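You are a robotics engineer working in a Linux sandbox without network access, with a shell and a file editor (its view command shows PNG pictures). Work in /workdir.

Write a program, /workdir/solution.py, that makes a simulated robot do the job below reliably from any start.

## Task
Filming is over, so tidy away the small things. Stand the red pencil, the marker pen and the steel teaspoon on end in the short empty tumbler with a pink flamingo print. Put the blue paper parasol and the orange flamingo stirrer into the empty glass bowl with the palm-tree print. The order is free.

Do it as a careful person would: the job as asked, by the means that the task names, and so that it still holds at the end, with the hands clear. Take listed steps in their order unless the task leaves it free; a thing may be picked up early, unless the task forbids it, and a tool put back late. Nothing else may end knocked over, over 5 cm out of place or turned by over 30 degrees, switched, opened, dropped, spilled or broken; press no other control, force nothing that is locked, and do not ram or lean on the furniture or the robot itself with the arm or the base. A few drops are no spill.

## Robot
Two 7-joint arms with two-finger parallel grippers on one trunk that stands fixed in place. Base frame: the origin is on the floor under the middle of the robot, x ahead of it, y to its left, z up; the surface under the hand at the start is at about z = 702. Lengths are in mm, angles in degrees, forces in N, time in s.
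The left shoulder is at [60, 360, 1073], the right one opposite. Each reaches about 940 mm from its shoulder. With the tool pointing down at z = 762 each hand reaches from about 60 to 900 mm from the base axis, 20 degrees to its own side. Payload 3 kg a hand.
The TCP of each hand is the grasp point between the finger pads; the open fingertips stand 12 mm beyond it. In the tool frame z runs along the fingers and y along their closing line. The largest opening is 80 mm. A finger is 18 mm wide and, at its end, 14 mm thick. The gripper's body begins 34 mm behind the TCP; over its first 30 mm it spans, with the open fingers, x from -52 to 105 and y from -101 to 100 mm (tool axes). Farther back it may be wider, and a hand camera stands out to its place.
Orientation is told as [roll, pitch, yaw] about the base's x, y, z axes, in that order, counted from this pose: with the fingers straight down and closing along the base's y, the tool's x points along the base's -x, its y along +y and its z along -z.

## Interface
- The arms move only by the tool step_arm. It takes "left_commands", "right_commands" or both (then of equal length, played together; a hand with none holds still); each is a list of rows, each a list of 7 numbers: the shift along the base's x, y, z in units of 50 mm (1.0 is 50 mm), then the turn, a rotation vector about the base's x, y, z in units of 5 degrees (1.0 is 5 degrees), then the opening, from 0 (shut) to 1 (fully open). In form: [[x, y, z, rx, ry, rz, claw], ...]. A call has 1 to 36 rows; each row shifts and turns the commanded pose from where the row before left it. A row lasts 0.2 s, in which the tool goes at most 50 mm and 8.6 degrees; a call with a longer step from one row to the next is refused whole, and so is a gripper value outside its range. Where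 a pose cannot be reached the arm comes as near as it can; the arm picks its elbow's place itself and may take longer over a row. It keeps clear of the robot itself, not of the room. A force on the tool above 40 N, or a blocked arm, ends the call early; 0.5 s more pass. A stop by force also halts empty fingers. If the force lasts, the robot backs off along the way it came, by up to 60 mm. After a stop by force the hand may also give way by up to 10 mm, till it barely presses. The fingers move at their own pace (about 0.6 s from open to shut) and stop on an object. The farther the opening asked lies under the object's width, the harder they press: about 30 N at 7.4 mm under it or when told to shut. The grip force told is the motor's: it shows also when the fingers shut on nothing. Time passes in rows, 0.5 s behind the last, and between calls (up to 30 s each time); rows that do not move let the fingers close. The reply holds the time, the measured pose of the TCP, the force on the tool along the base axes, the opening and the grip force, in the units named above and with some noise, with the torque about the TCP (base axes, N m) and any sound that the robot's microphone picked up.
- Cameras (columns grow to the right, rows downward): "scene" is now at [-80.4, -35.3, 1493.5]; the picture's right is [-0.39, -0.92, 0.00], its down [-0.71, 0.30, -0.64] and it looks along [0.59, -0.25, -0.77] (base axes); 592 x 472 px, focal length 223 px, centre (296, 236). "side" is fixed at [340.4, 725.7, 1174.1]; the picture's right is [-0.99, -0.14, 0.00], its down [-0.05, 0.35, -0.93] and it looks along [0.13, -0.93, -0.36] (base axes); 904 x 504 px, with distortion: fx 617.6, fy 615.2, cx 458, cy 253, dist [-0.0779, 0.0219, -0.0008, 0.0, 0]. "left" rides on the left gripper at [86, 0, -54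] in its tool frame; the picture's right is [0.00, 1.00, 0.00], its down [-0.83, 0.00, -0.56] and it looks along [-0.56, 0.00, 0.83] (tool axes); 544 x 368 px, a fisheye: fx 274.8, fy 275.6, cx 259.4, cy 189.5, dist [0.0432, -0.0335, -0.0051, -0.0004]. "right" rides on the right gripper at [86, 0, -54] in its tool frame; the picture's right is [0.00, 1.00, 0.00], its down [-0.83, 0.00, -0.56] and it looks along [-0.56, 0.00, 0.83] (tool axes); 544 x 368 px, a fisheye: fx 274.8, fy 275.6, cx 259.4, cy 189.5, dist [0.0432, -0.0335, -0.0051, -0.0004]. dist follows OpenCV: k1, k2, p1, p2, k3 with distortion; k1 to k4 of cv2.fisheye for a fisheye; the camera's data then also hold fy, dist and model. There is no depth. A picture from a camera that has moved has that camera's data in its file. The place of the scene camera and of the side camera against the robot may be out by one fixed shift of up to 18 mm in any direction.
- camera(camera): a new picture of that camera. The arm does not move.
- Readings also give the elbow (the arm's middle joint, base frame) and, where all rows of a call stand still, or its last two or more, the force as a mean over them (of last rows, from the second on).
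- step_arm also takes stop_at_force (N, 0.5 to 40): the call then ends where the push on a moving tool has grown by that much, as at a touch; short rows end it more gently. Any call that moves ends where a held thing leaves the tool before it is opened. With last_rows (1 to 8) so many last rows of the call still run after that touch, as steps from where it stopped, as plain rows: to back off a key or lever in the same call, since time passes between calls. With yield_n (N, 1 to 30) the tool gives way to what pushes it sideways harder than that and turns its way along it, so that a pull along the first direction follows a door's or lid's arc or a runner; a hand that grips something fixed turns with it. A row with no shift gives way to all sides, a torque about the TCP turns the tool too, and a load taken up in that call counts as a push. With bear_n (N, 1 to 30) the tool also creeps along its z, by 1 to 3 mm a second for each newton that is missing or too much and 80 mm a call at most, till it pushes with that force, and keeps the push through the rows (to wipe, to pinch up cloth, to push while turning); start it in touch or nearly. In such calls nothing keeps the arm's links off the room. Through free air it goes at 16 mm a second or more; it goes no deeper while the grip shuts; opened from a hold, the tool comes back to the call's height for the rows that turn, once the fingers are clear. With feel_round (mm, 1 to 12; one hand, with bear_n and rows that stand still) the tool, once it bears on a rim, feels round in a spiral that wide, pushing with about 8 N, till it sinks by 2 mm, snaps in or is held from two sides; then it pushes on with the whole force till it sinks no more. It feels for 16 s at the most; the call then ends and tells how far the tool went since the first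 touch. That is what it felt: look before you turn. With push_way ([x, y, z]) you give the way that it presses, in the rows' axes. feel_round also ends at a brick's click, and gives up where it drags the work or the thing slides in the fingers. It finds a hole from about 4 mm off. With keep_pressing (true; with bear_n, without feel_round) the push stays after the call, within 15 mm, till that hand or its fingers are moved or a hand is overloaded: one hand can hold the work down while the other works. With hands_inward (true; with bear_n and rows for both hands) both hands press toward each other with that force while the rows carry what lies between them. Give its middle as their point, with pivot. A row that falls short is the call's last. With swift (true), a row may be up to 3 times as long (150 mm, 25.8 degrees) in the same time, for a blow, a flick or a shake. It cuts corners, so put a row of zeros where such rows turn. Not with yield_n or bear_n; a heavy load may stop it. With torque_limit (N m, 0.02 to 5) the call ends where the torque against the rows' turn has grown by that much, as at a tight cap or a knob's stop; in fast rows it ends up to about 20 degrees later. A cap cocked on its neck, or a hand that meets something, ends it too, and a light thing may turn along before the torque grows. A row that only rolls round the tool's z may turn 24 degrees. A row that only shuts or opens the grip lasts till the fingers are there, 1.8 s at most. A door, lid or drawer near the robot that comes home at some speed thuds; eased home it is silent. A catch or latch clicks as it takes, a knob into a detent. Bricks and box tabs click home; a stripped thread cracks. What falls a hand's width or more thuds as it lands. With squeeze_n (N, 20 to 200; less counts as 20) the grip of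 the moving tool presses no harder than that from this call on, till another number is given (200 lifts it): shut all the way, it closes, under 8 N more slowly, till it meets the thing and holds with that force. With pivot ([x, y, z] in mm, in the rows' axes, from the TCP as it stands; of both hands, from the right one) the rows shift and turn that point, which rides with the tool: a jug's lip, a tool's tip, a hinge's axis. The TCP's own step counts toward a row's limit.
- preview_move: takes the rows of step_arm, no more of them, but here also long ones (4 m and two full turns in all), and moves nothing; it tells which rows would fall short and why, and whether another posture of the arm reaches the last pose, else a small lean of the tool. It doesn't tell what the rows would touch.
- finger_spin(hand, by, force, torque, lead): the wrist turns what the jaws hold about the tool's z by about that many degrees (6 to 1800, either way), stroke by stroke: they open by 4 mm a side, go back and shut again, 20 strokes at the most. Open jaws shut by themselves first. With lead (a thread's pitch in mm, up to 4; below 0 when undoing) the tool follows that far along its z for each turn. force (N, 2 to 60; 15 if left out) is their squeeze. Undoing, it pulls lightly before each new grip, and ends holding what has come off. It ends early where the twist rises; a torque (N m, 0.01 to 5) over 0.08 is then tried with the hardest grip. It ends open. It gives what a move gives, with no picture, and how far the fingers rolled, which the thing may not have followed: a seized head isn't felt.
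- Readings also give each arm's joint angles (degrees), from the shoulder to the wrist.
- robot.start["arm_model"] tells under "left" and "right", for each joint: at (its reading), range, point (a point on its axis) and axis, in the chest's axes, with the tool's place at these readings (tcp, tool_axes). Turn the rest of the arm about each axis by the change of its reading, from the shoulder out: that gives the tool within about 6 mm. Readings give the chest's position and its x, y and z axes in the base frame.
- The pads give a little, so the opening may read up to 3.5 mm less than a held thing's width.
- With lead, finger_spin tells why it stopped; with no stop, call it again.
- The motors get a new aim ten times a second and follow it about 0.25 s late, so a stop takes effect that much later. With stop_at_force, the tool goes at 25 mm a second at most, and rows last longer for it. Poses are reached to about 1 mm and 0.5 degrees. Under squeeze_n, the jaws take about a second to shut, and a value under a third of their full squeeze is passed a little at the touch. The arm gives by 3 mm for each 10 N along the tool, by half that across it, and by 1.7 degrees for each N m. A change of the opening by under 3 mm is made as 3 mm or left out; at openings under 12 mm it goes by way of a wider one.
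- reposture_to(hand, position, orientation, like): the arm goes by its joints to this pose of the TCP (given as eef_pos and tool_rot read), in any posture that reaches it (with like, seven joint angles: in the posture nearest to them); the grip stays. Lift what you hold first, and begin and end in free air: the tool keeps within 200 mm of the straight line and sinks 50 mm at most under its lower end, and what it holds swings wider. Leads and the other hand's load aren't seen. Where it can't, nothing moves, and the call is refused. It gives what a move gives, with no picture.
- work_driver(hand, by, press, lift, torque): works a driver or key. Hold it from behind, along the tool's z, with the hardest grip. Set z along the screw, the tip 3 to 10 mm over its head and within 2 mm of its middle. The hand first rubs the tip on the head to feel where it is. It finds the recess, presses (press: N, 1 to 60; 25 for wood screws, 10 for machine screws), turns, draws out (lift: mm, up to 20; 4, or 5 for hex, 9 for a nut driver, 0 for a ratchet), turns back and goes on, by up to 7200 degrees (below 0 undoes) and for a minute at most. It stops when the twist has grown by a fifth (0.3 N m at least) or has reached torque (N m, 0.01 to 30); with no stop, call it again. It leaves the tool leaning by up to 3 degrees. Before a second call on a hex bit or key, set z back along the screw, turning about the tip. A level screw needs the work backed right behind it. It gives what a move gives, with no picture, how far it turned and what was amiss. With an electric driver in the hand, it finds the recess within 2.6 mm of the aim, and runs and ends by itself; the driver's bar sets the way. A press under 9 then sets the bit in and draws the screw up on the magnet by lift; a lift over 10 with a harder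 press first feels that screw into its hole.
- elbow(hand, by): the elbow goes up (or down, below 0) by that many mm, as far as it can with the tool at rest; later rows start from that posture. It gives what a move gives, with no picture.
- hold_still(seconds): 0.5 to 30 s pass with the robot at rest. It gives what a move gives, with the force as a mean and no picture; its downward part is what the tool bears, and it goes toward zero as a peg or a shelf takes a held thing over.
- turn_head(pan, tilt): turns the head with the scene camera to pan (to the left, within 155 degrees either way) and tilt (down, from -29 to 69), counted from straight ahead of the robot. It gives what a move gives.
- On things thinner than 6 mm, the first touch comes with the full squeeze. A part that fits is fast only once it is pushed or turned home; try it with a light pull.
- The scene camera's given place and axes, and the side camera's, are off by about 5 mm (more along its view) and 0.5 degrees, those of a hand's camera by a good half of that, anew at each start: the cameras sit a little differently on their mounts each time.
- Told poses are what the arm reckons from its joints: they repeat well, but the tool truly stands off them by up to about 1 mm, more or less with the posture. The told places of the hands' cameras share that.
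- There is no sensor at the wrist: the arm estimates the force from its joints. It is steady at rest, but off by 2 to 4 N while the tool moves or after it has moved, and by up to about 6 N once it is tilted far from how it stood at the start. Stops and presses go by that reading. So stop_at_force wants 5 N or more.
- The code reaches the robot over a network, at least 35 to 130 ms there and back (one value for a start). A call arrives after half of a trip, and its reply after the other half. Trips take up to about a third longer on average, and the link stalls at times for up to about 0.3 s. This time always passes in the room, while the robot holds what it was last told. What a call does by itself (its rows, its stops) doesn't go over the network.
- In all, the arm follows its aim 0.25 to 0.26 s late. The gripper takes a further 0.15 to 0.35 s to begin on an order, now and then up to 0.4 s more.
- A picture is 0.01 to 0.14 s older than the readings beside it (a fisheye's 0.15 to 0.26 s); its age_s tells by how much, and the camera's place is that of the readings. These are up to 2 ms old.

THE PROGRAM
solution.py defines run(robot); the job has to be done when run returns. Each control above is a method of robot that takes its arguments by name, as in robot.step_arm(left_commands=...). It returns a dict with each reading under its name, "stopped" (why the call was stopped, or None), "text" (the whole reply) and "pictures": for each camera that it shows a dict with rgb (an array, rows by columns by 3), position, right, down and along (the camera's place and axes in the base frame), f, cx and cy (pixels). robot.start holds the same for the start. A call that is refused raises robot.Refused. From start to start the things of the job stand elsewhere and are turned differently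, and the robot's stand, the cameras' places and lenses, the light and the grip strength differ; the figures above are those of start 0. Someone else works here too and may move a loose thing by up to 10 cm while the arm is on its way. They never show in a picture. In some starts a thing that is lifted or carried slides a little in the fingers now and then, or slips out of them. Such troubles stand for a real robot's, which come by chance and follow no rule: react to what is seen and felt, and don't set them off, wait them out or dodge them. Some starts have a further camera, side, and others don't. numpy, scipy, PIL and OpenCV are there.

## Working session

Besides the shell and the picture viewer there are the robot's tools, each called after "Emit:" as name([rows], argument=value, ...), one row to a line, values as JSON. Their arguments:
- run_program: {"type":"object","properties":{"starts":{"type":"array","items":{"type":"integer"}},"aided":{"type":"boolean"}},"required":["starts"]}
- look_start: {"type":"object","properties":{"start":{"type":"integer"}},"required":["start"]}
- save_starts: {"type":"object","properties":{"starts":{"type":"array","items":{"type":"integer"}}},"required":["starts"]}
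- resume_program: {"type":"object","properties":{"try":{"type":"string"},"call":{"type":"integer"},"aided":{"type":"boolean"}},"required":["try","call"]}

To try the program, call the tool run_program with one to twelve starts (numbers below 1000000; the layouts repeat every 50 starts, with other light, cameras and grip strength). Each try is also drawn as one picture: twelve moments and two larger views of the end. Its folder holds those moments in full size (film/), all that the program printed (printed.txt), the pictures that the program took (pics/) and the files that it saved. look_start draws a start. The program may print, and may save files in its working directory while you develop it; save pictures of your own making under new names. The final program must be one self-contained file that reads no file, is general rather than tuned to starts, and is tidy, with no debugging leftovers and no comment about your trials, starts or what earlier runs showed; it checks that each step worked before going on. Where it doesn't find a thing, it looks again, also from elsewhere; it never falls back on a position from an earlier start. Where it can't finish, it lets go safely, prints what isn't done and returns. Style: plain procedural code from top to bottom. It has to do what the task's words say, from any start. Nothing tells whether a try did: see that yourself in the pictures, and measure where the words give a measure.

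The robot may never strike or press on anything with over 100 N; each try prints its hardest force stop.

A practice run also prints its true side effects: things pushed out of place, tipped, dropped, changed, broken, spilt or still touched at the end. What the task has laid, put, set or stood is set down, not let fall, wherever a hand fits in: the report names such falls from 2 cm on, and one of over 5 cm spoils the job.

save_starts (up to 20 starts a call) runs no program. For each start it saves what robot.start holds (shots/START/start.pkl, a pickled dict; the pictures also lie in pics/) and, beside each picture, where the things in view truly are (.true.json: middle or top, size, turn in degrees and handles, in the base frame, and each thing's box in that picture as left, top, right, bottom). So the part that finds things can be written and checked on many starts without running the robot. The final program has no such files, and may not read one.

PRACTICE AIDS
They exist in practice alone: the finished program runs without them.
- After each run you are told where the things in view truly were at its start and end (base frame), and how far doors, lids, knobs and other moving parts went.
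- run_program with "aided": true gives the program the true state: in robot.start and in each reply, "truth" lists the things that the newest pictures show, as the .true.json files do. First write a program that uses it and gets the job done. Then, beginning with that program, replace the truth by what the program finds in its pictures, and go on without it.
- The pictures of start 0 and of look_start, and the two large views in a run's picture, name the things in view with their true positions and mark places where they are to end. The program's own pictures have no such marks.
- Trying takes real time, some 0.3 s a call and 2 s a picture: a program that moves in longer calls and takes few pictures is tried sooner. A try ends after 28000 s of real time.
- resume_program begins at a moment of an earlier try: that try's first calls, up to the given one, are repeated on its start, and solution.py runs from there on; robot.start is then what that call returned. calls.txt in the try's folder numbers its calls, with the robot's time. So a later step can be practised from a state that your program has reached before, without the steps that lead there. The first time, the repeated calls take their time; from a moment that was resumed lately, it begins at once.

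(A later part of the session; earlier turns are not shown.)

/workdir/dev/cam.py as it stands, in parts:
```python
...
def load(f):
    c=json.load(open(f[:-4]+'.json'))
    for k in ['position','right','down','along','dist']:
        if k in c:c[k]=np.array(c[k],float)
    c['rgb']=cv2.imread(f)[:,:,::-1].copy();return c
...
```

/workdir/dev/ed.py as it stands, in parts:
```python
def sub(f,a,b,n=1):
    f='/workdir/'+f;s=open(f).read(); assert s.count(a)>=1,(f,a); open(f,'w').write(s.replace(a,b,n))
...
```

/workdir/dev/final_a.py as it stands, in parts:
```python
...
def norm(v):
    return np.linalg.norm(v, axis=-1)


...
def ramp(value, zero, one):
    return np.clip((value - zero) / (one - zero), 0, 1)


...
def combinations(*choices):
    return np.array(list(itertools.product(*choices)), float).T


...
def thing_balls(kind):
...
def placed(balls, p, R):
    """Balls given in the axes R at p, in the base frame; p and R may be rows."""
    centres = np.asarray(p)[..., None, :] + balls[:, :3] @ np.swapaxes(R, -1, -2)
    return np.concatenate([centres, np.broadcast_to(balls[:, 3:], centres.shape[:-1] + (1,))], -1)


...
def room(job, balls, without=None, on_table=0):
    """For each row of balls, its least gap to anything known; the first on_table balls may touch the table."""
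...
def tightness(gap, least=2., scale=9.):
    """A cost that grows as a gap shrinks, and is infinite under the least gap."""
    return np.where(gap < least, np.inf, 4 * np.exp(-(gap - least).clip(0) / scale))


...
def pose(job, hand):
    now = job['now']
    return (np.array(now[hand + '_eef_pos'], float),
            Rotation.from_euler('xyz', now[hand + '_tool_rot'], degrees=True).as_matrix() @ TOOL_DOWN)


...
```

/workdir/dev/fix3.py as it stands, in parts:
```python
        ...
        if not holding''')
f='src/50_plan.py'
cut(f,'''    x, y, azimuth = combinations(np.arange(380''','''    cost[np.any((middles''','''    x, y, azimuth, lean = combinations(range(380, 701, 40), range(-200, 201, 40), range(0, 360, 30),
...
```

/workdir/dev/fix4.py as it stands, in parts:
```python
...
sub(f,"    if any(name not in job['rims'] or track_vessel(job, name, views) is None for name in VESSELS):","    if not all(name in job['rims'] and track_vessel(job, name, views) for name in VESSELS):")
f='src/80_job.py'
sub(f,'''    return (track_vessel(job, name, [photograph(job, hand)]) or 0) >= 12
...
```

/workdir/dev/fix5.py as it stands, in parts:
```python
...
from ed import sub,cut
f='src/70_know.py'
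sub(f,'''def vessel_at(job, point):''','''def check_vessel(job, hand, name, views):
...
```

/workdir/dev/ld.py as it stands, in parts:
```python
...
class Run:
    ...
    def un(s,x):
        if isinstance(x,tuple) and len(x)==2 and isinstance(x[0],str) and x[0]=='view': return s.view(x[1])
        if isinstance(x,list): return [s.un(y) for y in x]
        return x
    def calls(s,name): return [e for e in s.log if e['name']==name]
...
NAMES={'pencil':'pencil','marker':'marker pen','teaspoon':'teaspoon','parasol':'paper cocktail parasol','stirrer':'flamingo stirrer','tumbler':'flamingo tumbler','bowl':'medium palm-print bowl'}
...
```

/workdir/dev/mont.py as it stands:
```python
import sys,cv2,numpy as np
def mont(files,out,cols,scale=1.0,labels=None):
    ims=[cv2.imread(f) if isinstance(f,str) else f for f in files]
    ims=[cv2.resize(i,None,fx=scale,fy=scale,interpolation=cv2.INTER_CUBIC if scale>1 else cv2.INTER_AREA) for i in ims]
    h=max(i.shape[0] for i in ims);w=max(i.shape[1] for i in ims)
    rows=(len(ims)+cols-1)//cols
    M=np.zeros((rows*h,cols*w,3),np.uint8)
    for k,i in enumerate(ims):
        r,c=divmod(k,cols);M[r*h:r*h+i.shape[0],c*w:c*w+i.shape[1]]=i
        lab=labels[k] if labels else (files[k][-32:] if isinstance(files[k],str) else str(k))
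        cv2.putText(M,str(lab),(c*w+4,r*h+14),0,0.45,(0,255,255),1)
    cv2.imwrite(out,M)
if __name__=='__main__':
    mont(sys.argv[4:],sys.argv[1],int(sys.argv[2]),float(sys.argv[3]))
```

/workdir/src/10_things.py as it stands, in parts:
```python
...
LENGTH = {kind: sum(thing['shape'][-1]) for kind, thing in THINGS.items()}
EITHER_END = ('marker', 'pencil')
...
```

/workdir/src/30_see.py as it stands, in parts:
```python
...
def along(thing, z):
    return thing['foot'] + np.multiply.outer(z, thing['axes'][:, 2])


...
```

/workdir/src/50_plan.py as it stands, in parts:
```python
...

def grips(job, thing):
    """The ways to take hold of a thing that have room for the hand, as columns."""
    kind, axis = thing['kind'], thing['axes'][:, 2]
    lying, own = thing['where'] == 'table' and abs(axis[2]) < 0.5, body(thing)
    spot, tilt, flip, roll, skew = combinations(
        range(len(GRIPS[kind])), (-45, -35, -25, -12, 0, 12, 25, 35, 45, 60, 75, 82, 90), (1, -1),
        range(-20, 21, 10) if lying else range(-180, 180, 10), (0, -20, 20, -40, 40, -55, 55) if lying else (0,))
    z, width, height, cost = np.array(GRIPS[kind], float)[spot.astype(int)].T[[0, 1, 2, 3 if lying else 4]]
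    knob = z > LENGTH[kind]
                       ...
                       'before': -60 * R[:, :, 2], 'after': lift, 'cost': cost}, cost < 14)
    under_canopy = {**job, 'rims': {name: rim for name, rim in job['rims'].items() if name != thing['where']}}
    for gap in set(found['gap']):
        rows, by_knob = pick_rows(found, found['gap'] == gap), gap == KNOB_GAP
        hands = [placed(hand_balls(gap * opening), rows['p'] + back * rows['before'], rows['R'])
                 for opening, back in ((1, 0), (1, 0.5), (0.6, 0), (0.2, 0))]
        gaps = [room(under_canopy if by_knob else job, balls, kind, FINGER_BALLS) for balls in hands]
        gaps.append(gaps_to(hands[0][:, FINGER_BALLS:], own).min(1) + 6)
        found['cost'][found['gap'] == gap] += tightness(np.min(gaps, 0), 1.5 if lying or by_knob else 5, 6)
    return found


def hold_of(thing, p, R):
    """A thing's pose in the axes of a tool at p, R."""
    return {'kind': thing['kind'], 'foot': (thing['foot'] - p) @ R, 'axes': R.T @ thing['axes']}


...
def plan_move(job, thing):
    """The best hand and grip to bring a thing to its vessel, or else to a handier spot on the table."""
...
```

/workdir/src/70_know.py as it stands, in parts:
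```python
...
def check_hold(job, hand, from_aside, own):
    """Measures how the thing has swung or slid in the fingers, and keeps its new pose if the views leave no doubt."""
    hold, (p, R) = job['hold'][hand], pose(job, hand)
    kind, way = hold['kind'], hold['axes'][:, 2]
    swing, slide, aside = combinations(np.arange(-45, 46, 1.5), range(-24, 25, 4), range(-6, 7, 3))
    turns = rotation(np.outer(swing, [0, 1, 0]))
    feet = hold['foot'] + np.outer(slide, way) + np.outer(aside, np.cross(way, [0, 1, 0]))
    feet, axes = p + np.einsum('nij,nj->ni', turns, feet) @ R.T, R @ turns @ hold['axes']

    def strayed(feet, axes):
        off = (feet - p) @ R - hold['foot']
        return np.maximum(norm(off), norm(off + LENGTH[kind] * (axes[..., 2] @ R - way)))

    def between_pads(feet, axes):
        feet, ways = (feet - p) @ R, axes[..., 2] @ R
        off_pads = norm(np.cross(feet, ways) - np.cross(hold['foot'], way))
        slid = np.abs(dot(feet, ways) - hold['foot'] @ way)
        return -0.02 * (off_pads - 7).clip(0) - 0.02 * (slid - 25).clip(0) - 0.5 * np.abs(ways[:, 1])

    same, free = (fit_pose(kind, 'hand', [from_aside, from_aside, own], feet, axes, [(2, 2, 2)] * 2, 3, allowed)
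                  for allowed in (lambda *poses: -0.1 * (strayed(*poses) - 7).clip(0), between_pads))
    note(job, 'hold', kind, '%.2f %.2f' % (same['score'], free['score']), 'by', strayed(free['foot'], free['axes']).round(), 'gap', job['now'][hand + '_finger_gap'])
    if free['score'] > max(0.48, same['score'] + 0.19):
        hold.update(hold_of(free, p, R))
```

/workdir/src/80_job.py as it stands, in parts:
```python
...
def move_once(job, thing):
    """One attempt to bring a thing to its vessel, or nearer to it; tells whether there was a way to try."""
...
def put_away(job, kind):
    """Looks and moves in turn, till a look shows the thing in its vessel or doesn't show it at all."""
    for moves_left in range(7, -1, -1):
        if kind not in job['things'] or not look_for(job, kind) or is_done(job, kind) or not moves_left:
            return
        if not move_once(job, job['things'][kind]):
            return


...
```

View /workdir/view/a.png

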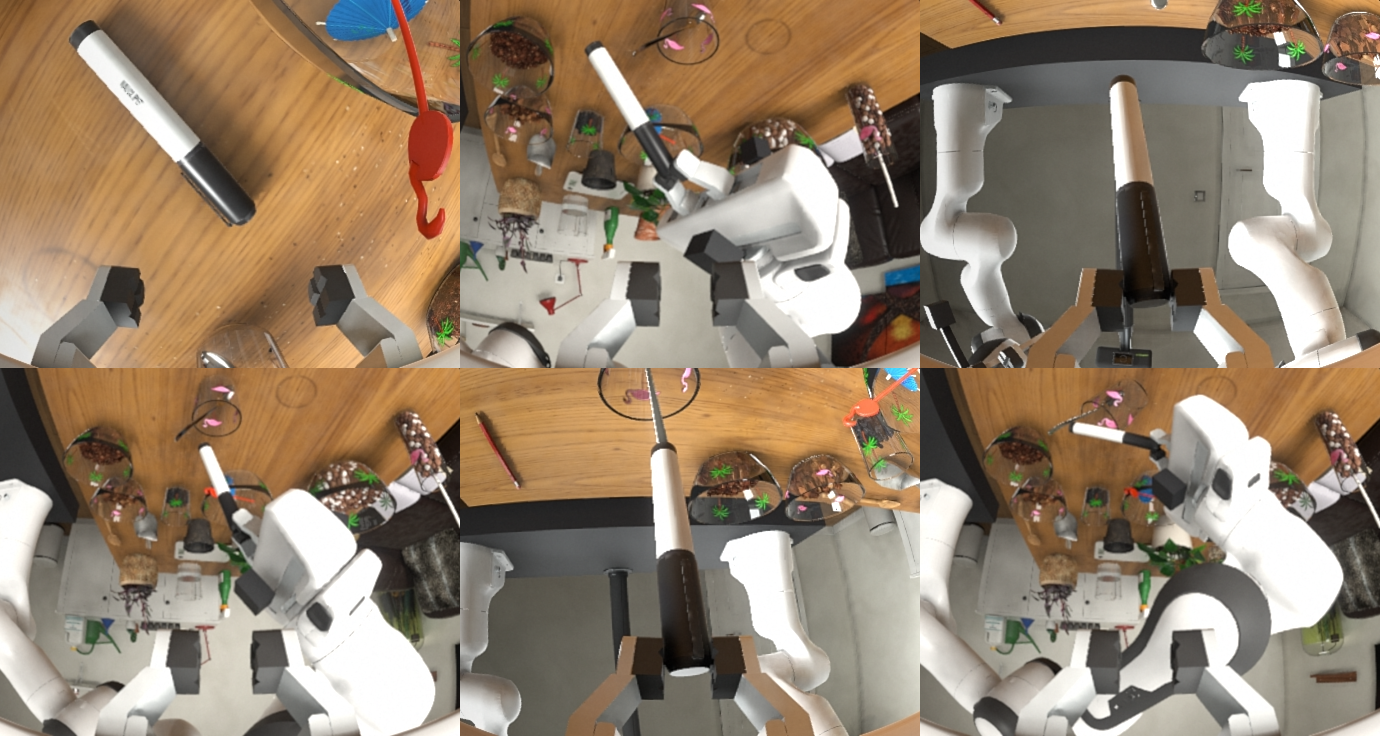

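```bash
cd /workdir && cat > dev/t_hold2.py <<'EOF'
import sys; sys.path.insert(0,'/workdir/dev')
import ld; from ld import *
fits=[];inner=ld.fit_pose
def spy(*a,**k):
    f=inner(*a,**k);fits.append(f);return f
ld.fit_pose=spy;ld.note=lambda *a:None
for d in sys.argv[1:]:
    try:r=Run(d)
    except Exception: continue
    for e in r.calls('check_hold'):
        job=e['job'];hand=e['args'][0];h=job['hold'][hand];k=h['kind']
        if k not in('marker','pencil','teaspoon') or job['now']['t']>900: continue
        t=r.truth[e['pic']].get(NAMES[k]) or r.truth[e['pic']-1].get(NAMES[k])
        if not t: continue
        p,R=pose(job,hand);L=LENGTH[k];kept=p+R@along(h,L/2);fits.clear()
        ld.check_hold(job,*r.un(list(e['args'])));r.cache.clear();c=np.array(t['centre'])
        err=lambda m:norm((m-c)[:2])
        print(d,int(job['now']['t']),k,'%.2f %.2f %.1f %.1f %.1f'%(fits[0]['score'],fits[1]['score'],err(kept),err(along(fits[0],L/2)),err(along(fits[1],L/2))),flush=True)
EOF
(ls -d runs/030* runs/028* runs/024* runs/021* runs/019* | xargs -n1 basename | OMP_NUM_THREADS=1 OPENBLAS_NUM_THREADS=1 timeout 570 xargs -P 2 -n 23 python3 dev/t_hold2.py > dev/hold2.txt 2>&1); python3 - <<'EOF'
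import numpy as np
R=[l.split() for l in open('/workdir/dev/hold2.txt') if len(l.split())==8]
for k in('marker','pencil','teaspoon'):
    A=np.array([list(map(float,r[3:])) for r in R if r[2]==k]);print(k,len(A),'kept/same/free median',np.median(A[:,2:],0),'90%',np.percentile(A[:,2:],90,0).round(1),'score free',np.percentile(A[:,1],[5,50]).round(2))
    for r in R:
        if r[2]==k and max(float(r[5]),float(r[7]))>(4.5 if k!='teaspoon' else 7): print('  ',r[0][:3]+r[0][9:],r[1],*r[3:])
EOF
```

```text
marker 46 kept/same/free median [1.5  2.7  2.65] 90% [3.  4.  4.8] score free [0.47 0.69]
   024209 483 0.65 0.63 0.3 5.6 5.1
   021209 380 0.63 0.63 1.7 3.8 7.3
   021928 471 0.45 0.47 1.1 1.3 5.5
   021958 435 0.72 0.72 1.0 3.5 4.6
   0301421 447 0.16 0.63 37.8 32.9 0.6
   0241002 444 0.79 0.80 1.4 3.8 5.1
   0241421 471 0.45 0.47 8.8 4.2 4.2
   0303439 449 0.14 0.61 52.2 51.2 7.5
   0303439 462 0.68 0.74 7.2 2.3 3.2
pencil 44 kept/same/free median [1.   1.15 1.2 ] 90% [2.6 2.5 2.8] score free [0.8  0.89]
   01924 706 0.64 0.88 7.5 2.4 2.9
   0282525 530 0.57 0.90 6.4 2.0 0.6
   0303235 546 0.93 0.93 5.0 2.5 3.0
teaspoon 45 kept/same/free median [1.  2.6 3.4] 90% [ 5.8  6.6 16.3] score free [0.39 0.52]
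   024150 378 0.27 0.42 5.1 5.2 7.9
   01923 414 0.35 0.56 1.9 1.7 19.8
   0282029 384 0.56 0.61 4.6 1.0 9.0
   0282123 387 0.37 0.52 9.6 7.8 1.4
   021311 358 0.42 0.41 0.5 6.2 7.6
   0282215 373 0.42 0.42 5.1 2.8 24.8
   021453 369 0.48 0.43 0.2 5.3 7.8
   021928 369 0.45 0.44 3.8 0.5 16.5
   021958 340 0.44 0.44 1.5 6.6 14.1
   0241002 357 0.34 0.39 0.9 1.4 16.1
   0241207 366 0.46 0.48 0.5 0.7 27.4
   0303333 352 0.31 0.48 0.1 4.6 25.1
```

```bash
cd /workdir && python3 - <<'EOF'
import sys; sys.path.insert(0,'dev')
from ed import *
sub('src/50_plan.py','''        found['cost'][found['gap'] == gap] += tightness(np.min(gaps, 0), 1.5 if lying or by_knob else 5, 6)
    return found
''','''        found['cost'][found['gap'] == gap] += tightness(np.min(gaps, 0), 1.5 if lying or by_knob else 5, 6)
    if lying:
        found['cost'] += 12 * ramp(lifting_room(job, thing, found), 10, -2)
    return found
''')
sub('src/50_plan.py','''def grips(job, thing):''','''def lifting_room(job, thing, rows):
    """For each grip, the thing's least gap to all else while the fingers turn it straight and lift it."""
    turns = rows['R'] @ rows['straight'].swapaxes(1, 2)
    feet = rows['p'] + np.einsum('nij,nj->ni', turns, thing['foot'] - rows['p'])
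    balls = [placed(thing_balls(thing['kind']), feet + share * rows['after'], turns @ thing['axes'])
             for share in np.linspace(0, 1, 6)]
    return room(job, np.concatenate(balls, 1), thing['kind'], 999)


def grips(job, thing):''')
sub('src/70_know.py',"""    swing, slide, aside = combinations(np.arange(-45, 46, 1.5), range(-24, 25, 4), range(-6, 7, 3))
""","""    widest = 90 if kind in EITHER_END else 45
    swing, slide, aside = combinations(np.arange(-widest, widest + 1, 1.5), range(-24, 25, 4), range(-6, 7, 3))
""")
sub('src/70_know.py',"""    if free['score'] > max(0.48, same['score'] + 0.19):
        hold.update(hold_of(free, p, R))
""","""    if free['score'] > max(0.48, same['score'] + (0.24 if kind == 'teaspoon' else 0.19)):
        hold.update(hold_of(free, p, R), loose=True)
    elif hold.get('loose') and same['score'] > 0.48:
        hold.update(hold_of(same, p, R))
""")
sub('src/80_job.py',"""        if not move_once(job, job['things'][kind]):
""","""        if job['shifts'][kind] > 4 or not move_once(job, job['things'][kind]):
""")
EOF
cat src/32_vessels* | grep -A8 "^def wall_radius"; cat > dev/t_lift.py <<'EOF'
import sys; sys.path.insert(0,'/workdir/dev')
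import ld; from ld import *
ld.note=lambda *a:None
for d in sorted(glob.glob('/workdir/runs/0[123]*_start*')):
    if not os.path.exists(d+'/log.pkl') or int(os.path.basename(d)[:3])<19: continue
    try: log=pickle.load(open(d+'/log.pkl','rb'))
    except Exception: continue
    for e in log:
        if e['name']!='pick_up' or 'out' not in e: continue
        th,pl=e['args'];job=e['job']
        if th['where']!='table' or abs(th['axes'][2,2])>=.5 or job['now']['t']>900: continue
        g=lifting_room(job,th,{k:pl[k][None] for k in('p','R','straight','after')})[0]
        if g<10:
            n=plan_move(job,th)
            print(os.path.basename(d),int(job['now']['t']),th['kind'],'room %.0f cost %.1f skew %d ->'%(g,pl['cost'],pl['skew']),n and (n['hand'],n['goal'],'cost %.1f total %.1f skew %d z %d tilt %d room %.0f'%(n['cost'],n['total'],n['skew'],n['z'],n['tilt'],lifting_room(job,th,{k:n[k][None] for k in('p','R','straight','after')})[0])),flush=True)
EOF
timeout 560 python3 dev/t_lift.py
```

```text
def wall_radius(rim, table, z):
    """A vessel's radius at a height: glasses have nearly upright walls, bowls have round ones."""
    share = ramp(z, table, rim[2])
    if rim[3] < 55:
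        return rim[3] * (0.92 + 0.08 * share)
    return rim[3] * np.interp(share, [0, 0.12, 0.25, 0.4, 0.6, 1], [0.47, 0.6, 0.71, 0.8, 0.885, 1])


def round_points(rim, radii, heights):
021_start614 377 teaspoon room 8 cost 4.5 skew 20 -> ('left', 'tumbler', 'cost 2.4 total 9.1 skew 0 z 90 tilt -12 room 14')
024_start1421 440 marker room 1 cost 6.3 skew 40 -> ('left', 'tumbler', 'cost 2.5 total 8.5 skew 0 z 20 tilt 0 room 22')
024_start1523 169 parasol room 6 cost 6.7 skew 0 -> ('right', 'bowl', 'cost 10.2 total 13.3 skew 0 z 22 tilt -25 room 6')
024_start1523 190 parasol room 4 cost 6.8 skew 0 -> ('right', 'bowl', 'cost 12.3 total 15.2 skew 0 z 22 tilt -25 room 4')
030_start3439 411 marker room -9 cost 12.0 skew -40 -> ('right', 'tumbler', 'cost 24.0 total 26.6 skew -40 z 20 tilt -12 room -9')
030_start3439 552 marker room -9 cost 8.1 skew 20 -> ('right', 'tumbler', 'cost 20.1 total 22.7 skew 20 z 20 tilt -12 room -9')
```

```bash
cd /workdir && ls . src dev && wc -l src/* && cat src/50_plan*
```

```text
.:
dev
pics
runs
shots
solution.py
src
start0
view

dev:
__pycache__
ba.py
build.py
c1.py
cal1.pkl
cam.py
core.py
drop.py
drop2.py
ed.py
final_a.py
fix3.py
fix4.py
fix5.py
hold2.txt
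kin.py
last.py
ld.py
lib.py
lint.py
log.sh
mem.py
mem1.py
mont.py
odd.sh
ov.py
red.txt
replay.py
resume.py
src_before_tidy
t1.py
t2.py
t3.py
t4.py
t5.py
t_209.py
t_3.py
t_554.py
t_arm.py
t_bite.py
t_bulge.py
t_bulge2.py
t_g.py
t_h.py
t_h2.py
t_h3.py
t_hh.py
t_hold2.py
t_hull.py
t_k.py
t_k2.py
t_k3.py
t_l.py
t_lift.py
t_ly.py
t_mv.py
t_p.py
t_pg.py
t_pg2.py
t_pl.py
t_post.py
t_r.py
t_rec.py
t_red.py
t_s.py
t_sv.py
t_track.py
t_track2.py
t_track3.py
t_up.py
t_v.py
t_x.py
tab.py
tidy1.py
watchmem.sh

src:
00_head.py
10_things.py
20_cameras.py
30_see.py
32_vessels.py
40_arms.py
50_plan.py
60_move.py
70_know.py
80_job.py
90_debug.py
   85 src/00_head.py
   86 src/10_things.py
  137 src/20_cameras.py
  166 src/30_see.py
   82 src/32_vessels.py
  120 src/40_arms.py
  213 src/50_plan.py
  185 src/60_move.py
  218 src/70_know.py
  226 src/80_job.py
   47 src/90_debug.py
 1565 total
# ---------------------------------------------------------------- planning a grip and a place

def pick_rows(table, rows):
    return {name: column[rows] for name, column in table.items()}


def add_reach(job, hand, poses, count):
    """Keeps the cheapest poses that the arm reaches, also at their offsets, with the awkwardness in their cost."""
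    arm = job['arms'][hand]
    wrists = poses['p'] - 207 * poses['R'][:, :, 2]
    poses = pick_rows(poses, np.isfinite(poses['cost']) & (norm(wrists - arm['point'][1]) < 800))
    poses = pick_rows(poses, np.argsort(poses['cost'])[:count])
    if len(poses['cost']):
        poses['q'], awkward = inverse(arm, poses['p'], poses['R'])
        poses['cost'] = poses['cost'] + awkward + tightness(room(job, link_balls(arm, poses['q'])), 5, 15)
        poses = pick_rows(poses, np.isfinite(poses['cost']))
    for name in ('before', 'after'):
        if name in poses and len(poses['cost']):
            poses['cost'] = poses['cost'] + 0.3 * inverse(arm, poses['p'] + poses[name], poses['R'], poses['q'])[1]
    order = np.argsort(poses['cost'])
    return pick_rows(poses, order[np.isfinite(poses['cost'][order])])


def fingertip_drop(R, gap):
    """How far the lowest corner of the fingers hangs under the TCP."""
    return -12 * R[..., 2, 2] + 9 * np.abs(R[..., 2, 0]) + (gap / 2 + 12) * np.abs(R[..., 2, 1])


def grip_axes(axis, side, tilt, flip):
    """Fingers that close across an axis, come from that side and tilt toward the foot; flip -1 turns the hand round."""
    cos, sin = np.cos(np.radians(tilt))[:, None], np.sin(np.radians(tilt))[:, None]
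    return frame(-side * cos - axis * sin, flip[:, None] * (side * sin - axis * cos))


def lifting_room(job, thing, rows):
    """For each grip, the thing's least gap to all else while the fingers turn it straight and lift it."""
    turns = rows['R'] @ rows['straight'].swapaxes(1, 2)
    feet = rows['p'] + np.einsum('nij,nj->ni', turns, thing['foot'] - rows['p'])
    balls = [placed(thing_balls(thing['kind']), feet + share * rows['after'], turns @ thing['axes'])
             for share in np.linspace(0, 1, 6)]
    return room(job, np.concatenate(balls, 1), thing['kind'], 999)


def grips(job, thing):
    """The ways to take hold of a thing that have room for the hand, as columns."""
    kind, axis = thing['kind'], thing['axes'][:, 2]
    lying, own = thing['where'] == 'table' and abs(axis[2]) < 0.5, body(thing)
    spot, tilt, flip, roll, skew = combinations(
        range(len(GRIPS[kind])), (-45, -35, -25, -12, 0, 12, 25, 35, 45, 60, 75, 82, 90), (1, -1),
        range(-20, 21, 10) if lying else range(-180, 180, 10), (0, -20, 20, -40, 40, -55, 55) if lying else (0,))
    z, width, height, cost = np.array(GRIPS[kind], float)[spot.astype(int)].T[[0, 1, 2, 3 if lying else 4]]
    knob = z > LENGTH[kind]
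    side = rotation(np.outer(roll, axis)) @ unit(UP - axis * axis[2] + [1e-3, 0, 0])
    straight = grip_axes(axis, side, tilt, flip)
    R, askew = rotation(side * skew[:, None]) @ straight, np.radians(np.abs(skew))
    gap = np.where(knob, KNOB_GAP, (width + 20 + 18 * np.sin(askew)) / np.cos(askew)).round()
    middle = along(thing, z) + lying * height[:, None] * UP
    p = middle - np.where(knob, 0, 2)[:, None] * R[:, :, 2]
    raised = (job['table'] + fingertip_drop(R, gap) - p[:, 2]).clip(0) / (-R[:, 2, 2]).clip(0.2)
    bite = middle[:, 2] - job['table'] - (gap + width + 24) / 2 * np.abs(R[:, 2, 1])
    cost = (cost + np.where(knob, ((90 - tilt) / 14) ** 2, (tilt / np.where(raised > 5, 38, 55)) ** 4)
            + (skew / 22) ** 2 + (R[:, 2, 1] / (0.2 if lying else 0.7)) ** 2)
    if kind == 'stirrer' and not lying:
        cost = cost + (width > 10) * 4 * (1 - (R[:, :, 1] @ thing['axes'][:, 1]) ** 2) ** 2
    rides_over = (skew != 0) * (18 * np.abs(R[:, 2, 0]) + 1 + job['table'] - middle[:, 2]).clip(0)
    cost = cost + 2 * rides_over + 5 * ramp(bite, 3, 1.5)
    for miss in job['misses'][kind]:
        cost = cost + 1.2 * (z == miss['z']) + 0.8 * (tilt == miss['tilt']) + 2 * (skew * miss['skew'] != 0)
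    cost[(bite < 1.5) | (gap > 78) | (knob != (tilt > 65)) | (R[:, 2, 2] > -0.2)] = np.inf
    if thing['where'] in ('glass', 'tumbler'):
        end, way = lower_end(kind, thing['foot'][None], thing['axes'][None])
        lift = np.tile(way * (job['rims'][thing['where']][2] - end[0, 2] + 30), (len(p), 1))
    else:
        lift = 100 * unit(UP - 0.5 * R[:, :, 2])
    found = pick_rows({'p': p - raised[:, None] * R[:, :, 2], 'R': R, 'straight': straight, 'gap': gap, 'width': width,
                       'z': z, 'tilt': tilt, 'flip': flip, 'skew': skew, 'touch': raised > 0,
                       'before': -60 * R[:, :, 2], 'after': lift, 'cost': cost}, cost < 14)
    under_canopy = {**job, 'rims': {name: rim for name, rim in job['rims'].items() if name != thing['where']}}
    for gap in set(found['gap']):
        rows, by_knob = pick_rows(found, found['gap'] == gap), gap == KNOB_GAP
        hands = [placed(hand_balls(gap * opening), rows['p'] + back * rows['before'], rows['R'])
                 for opening, back in ((1, 0), (1, 0.5), (0.6, 0), (0.2, 0))]
        gaps = [room(under_canopy if by_knob else job, balls, kind, FINGER_BALLS) for balls in hands]
        gaps.append(gaps_to(hands[0][:, FINGER_BALLS:], own).min(1) + 6)
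        found['cost'][found['gap'] == gap] += tightness(np.min(gaps, 0), 1.5 if lying or by_knob else 5, 6)
    if lying:
        found['cost'] += 12 * ramp(lifting_room(job, thing, found), 10, -2)
    return found


def hold_of(thing, p, R):
    """A thing's pose in the axes of a tool at p, R."""
    return {'kind': thing['kind'], 'foot': (thing['foot'] - p) @ R, 'axes': R.T @ thing['axes']}


def stances(job, kind):
    """Good poses for a thing in its vessel: its foot, the way along it, and a cost."""
    rim, floor = job['rims'][GOAL[kind]], job['table'] + FLOOR
    leans, backs, sideways = STANCES.get(kind, ((4, 10, 16, 22), (-8, 0, 8, 15), (0, -12, 12)))
    azimuth, lean, back, aside = combinations(range(0, 360, 15), leans, backs, sideways)
    ends = [*rim[:2], 0] - direction(azimuth) * back[:, None] + direction(azimuth + 90) * aside[:, None]
    ways = direction(azimuth, lean)
    balls = placed(thing_balls(kind), ends, frame(ways, direction(azimuth + 90)))
    ends[:, 2] = floor + 0.5 - (balls[..., 2] - balls[..., 3]).min(1)
    balls[..., 2] += ends[:, 2:]
    alone = {**job, 'things': {}, 'leaves': []}
    wall = np.min([room(alone, balls[:, 2:] + [0, 0, rise, 0], on_table=99) for rise in (0, 30, 60)], 0)
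    crowd = np.min([room({**job, 'rims': {}}, balls + [0, 0, rise, 0], kind, 99) for rise in (0, 20, 40)], 0)
    cost = 0.5 * tightness(wall, 1, 4) + 0.6 * tightness(crowd, -12, 8)
    cost = cost + {'parasol': np.minimum(np.abs(55 - lean) / 10, (170 - lean) / 20),
                   'stirrer': np.abs(aside) / 40}.get(kind, (22 - lean) / 60)
    best = np.arange(len(cost)).reshape(-1, len(backs) * len(sideways))
    best = best[np.arange(len(best)), cost[best].argmin(1)]
    best = best[np.isfinite(cost[best])]
    return ends[best], ways[best], cost[best]


def places_in_vessel(job, hand, hold, options):
    """Tool poses that put the held thing into its vessel, the best first."""
    kind, (ends, ways, cost) = hold['kind'], options
    end, way = hold['foot'], hold['axes'][:, 2]
    if kind in EITHER_END and -end @ way < LENGTH[kind] / 2:
        end, way = end + LENGTH[kind] * way, -way
    stance, roll, hang = combinations(range(len(ends)), range(0, 360, 20), (0, 11) if -end @ way < 110 else (0,))
    stance = stance.astype(int)
    R = rotation(ways[stance] * roll[:, None]) @ frame(ways, UP)[stance] @ frame(way, [1, 0, 0.3]).T
    rise = job['rims'][GOAL[kind]][2] + 40 - job['table']
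    found = {'p': ends[stance] + np.outer(hang, UP) - R @ end, 'R': R, 'before': np.outer(rise - hang, UP),
             'after': -50 * R[:, :, 2], 'end': ends[stance],
             'cost': cost[stance] + hang / 15 + (lean_of(-R[:, :, 2]) / 65) ** 4 + (R[:, 2, 1] / 0.5) ** 2}
    found = pick_rows(found, found['cost'] < 8)
    found['cost'] += tightness(room(job, placed(hand_balls(hold['gap']), found['p'], found['R']), kind), 3, 8)
    return add_reach(job, hand, found, 700)


def places_on_table(job, hand, hold):
    """Tool poses that lay the held thing on a free spot within easy reach of both arms, the best first."""
    kind = hold['kind']
    x, y, azimuth, lean = combinations(range(380, 701, 40), range(-200, 201, 40), range(0, 360, 30),
                                       (25, 45, 60, 70, 82, 90, 98, 110))
    ways = direction(azimuth, lean)
    R = frame(ways, -UP) @ frame(hold['axes'][:, 2], [0.01, 0, 1]).T
    middles = np.c_[x, y, np.full_like(x, job['table'] + LYING_HEIGHT[kind])]
    p = middles - R @ along(hold, LENGTH[kind] / 2)
    lowest = np.minimum(placed(body(hold), p, R)[..., 2].min(1) - 1, p[:, 2] - fingertip_drop(R, hold['gap']))
    raised = (job['table'] - lowest).clip(0)
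    p[:, 2] += raised
    cost = (tightness(room(job, placed(body(hold), p, R), kind, 999), 15, 40) + 0.5 * ways[:, 0] + raised / 5
            + tightness(room(job, placed(hand_balls(40), p, R), kind, FINGER_BALLS), 5) + np.hypot(x - 520, y) / 200
            + np.abs(lean - (70 if kind == 'parasol' else 90)) / 10)
    cost[np.any((middles[:, :2] < job['corners'][0] + 90) | (middles[:, :2] > job['corners'][1] - 90), 1)] = np.inf
    return add_reach(job, hand, {'p': p, 'R': R, 'before': np.tile(90 * UP, (len(p), 1)), 'after': -50 * R[:, :, 2],
                                 'cost': cost}, 400)


def plan_move(job, thing):
    """The best hand and grip to bring a thing to its vessel, or else to a handier spot on the table."""
    kind, plans = thing['kind'], []
    found, options = grips(job, thing), stances(job, kind)
    for hand in HANDS:
        reached, tried = add_reach(job, hand, found, 2500), set()
        for row in range(len(reached['cost'])):
            grip = {**pick_rows(reached, row), 'hand': hand}
            grip['hold'] = {**hold_of(thing, grip['p'], grip['straight']), 'gap': grip['width'] + 14}
            if row == 0:
                plans.append({**grip, 'goal': 'table', 'total': grip['cost'] + 7 + 4 * job['shifts'][kind]})
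            family = grip['z'], grip['tilt'], grip['flip']
            hanging = max(grip['z'], LENGTH[kind] - grip['z']) if kind in EITHER_END else grip['z']
            if family in tried or hanging < 88 and kind != 'parasol':
                continue
            if len(tried) >= 12 or grip['cost'] > min(plan['total'] for plan in plans) - 1:
                break
            tried.add(family)
            places = places_in_vessel(job, hand, grip['hold'], options)
            if len(places['cost']):
                plans.append({**grip, 'goal': GOAL[kind], 'total': grip['cost'] + places['cost'][0]})
    return min(plans, key=lambda plan: plan['total'], default=None)


def rake_poses(job, rake, share):
    """The tool's poses at this share of a raking stroke, in which the fingers come upright by and by."""
    R = tool_pose(rake['azimuth'], rake['tilt'] * (1 - 0.7 * share), rake['spin'])
    p = rake['start'] + 90 * share * rake['way']
    p[..., 2] = job['table'] + fingertip_drop(R, 0) + 0.7
    return p, R


def plan_rake(job, thing):
    """A way to set shut fingers behind a lying thing that no grip reaches, and to sweep it toward a shoulder."""
    kind, axis, plans = thing['kind'], thing['axes'][:, 2], []
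    z, veer, behind, turn, tilt, spin = combinations(
        np.linspace(5, LENGTH[kind] - 5, 14), range(-60, 61, 15), (6, 10, 16, 24),
        range(-40, 41, 10), (0, 15, 25, 30, 35, 45), (0, 45, -45, 90, -90, 180))
    radius, own = np.interp(z, *np.array(THINGS[kind]['shape']).T), body(thing)
    for hand in HANDS:
        outward = azimuth_of(along(thing, z) - job['arms'][hand]['point'][0])
        way = -direction(outward + veer)
        rakes = {'start': along(thing, z) - way * behind[:, None], 'way': way,
                 'azimuth': outward + turn, 'tilt': tilt, 'spin': spin}
        rakes['p'], rakes['R'] = rake_poses(job, rakes, 0)
        clearance = behind * norm(np.cross(way, axis)) - radius - 14 * np.abs(direction(outward + turn) @ axis)
        rakes['cost'] = (tightness(clearance, -8, 5) + (veer / 50) ** 2 + 4 * (way @ axis) ** 2 + (spin % 180 > 0)
                         + 4 * np.abs(z / LENGTH[kind] - 0.5))
        rakes = add_reach(job, hand, {**rakes, 'before': np.tile(60 * UP, (len(z), 1))}, 20000)
        if len(rakes['cost']):
            poses = [rake_poses(job, rakes, share) for share in (0, 0.3, 0.6, 1)]
            gaps = [room(job, placed(hand_balls(0), p + rise * UP, R), kind, FINGER_BALLS)
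                    for p, R in poses for rise in (0, 35, 70)]
            gaps.append(gaps_to(placed(hand_balls(0), *poses[0]), own).min(1) + 14)
            swept = placed(thing_balls(kind), thing['foot'] + 60 * rakes['way'], thing['axes'])
            rakes['cost'] += tightness(np.min(gaps, 0), 3) + tightness(room(job, swept, kind, 999), -99, 90)
            plans.append({**pick_rows(rakes, rakes['cost'].argmin()), 'hand': hand, 'goal': 'nearer'})
    return min((plan for plan in plans if np.isfinite(plan['cost'])), key=lambda plan: plan['cost'], default=None)
```

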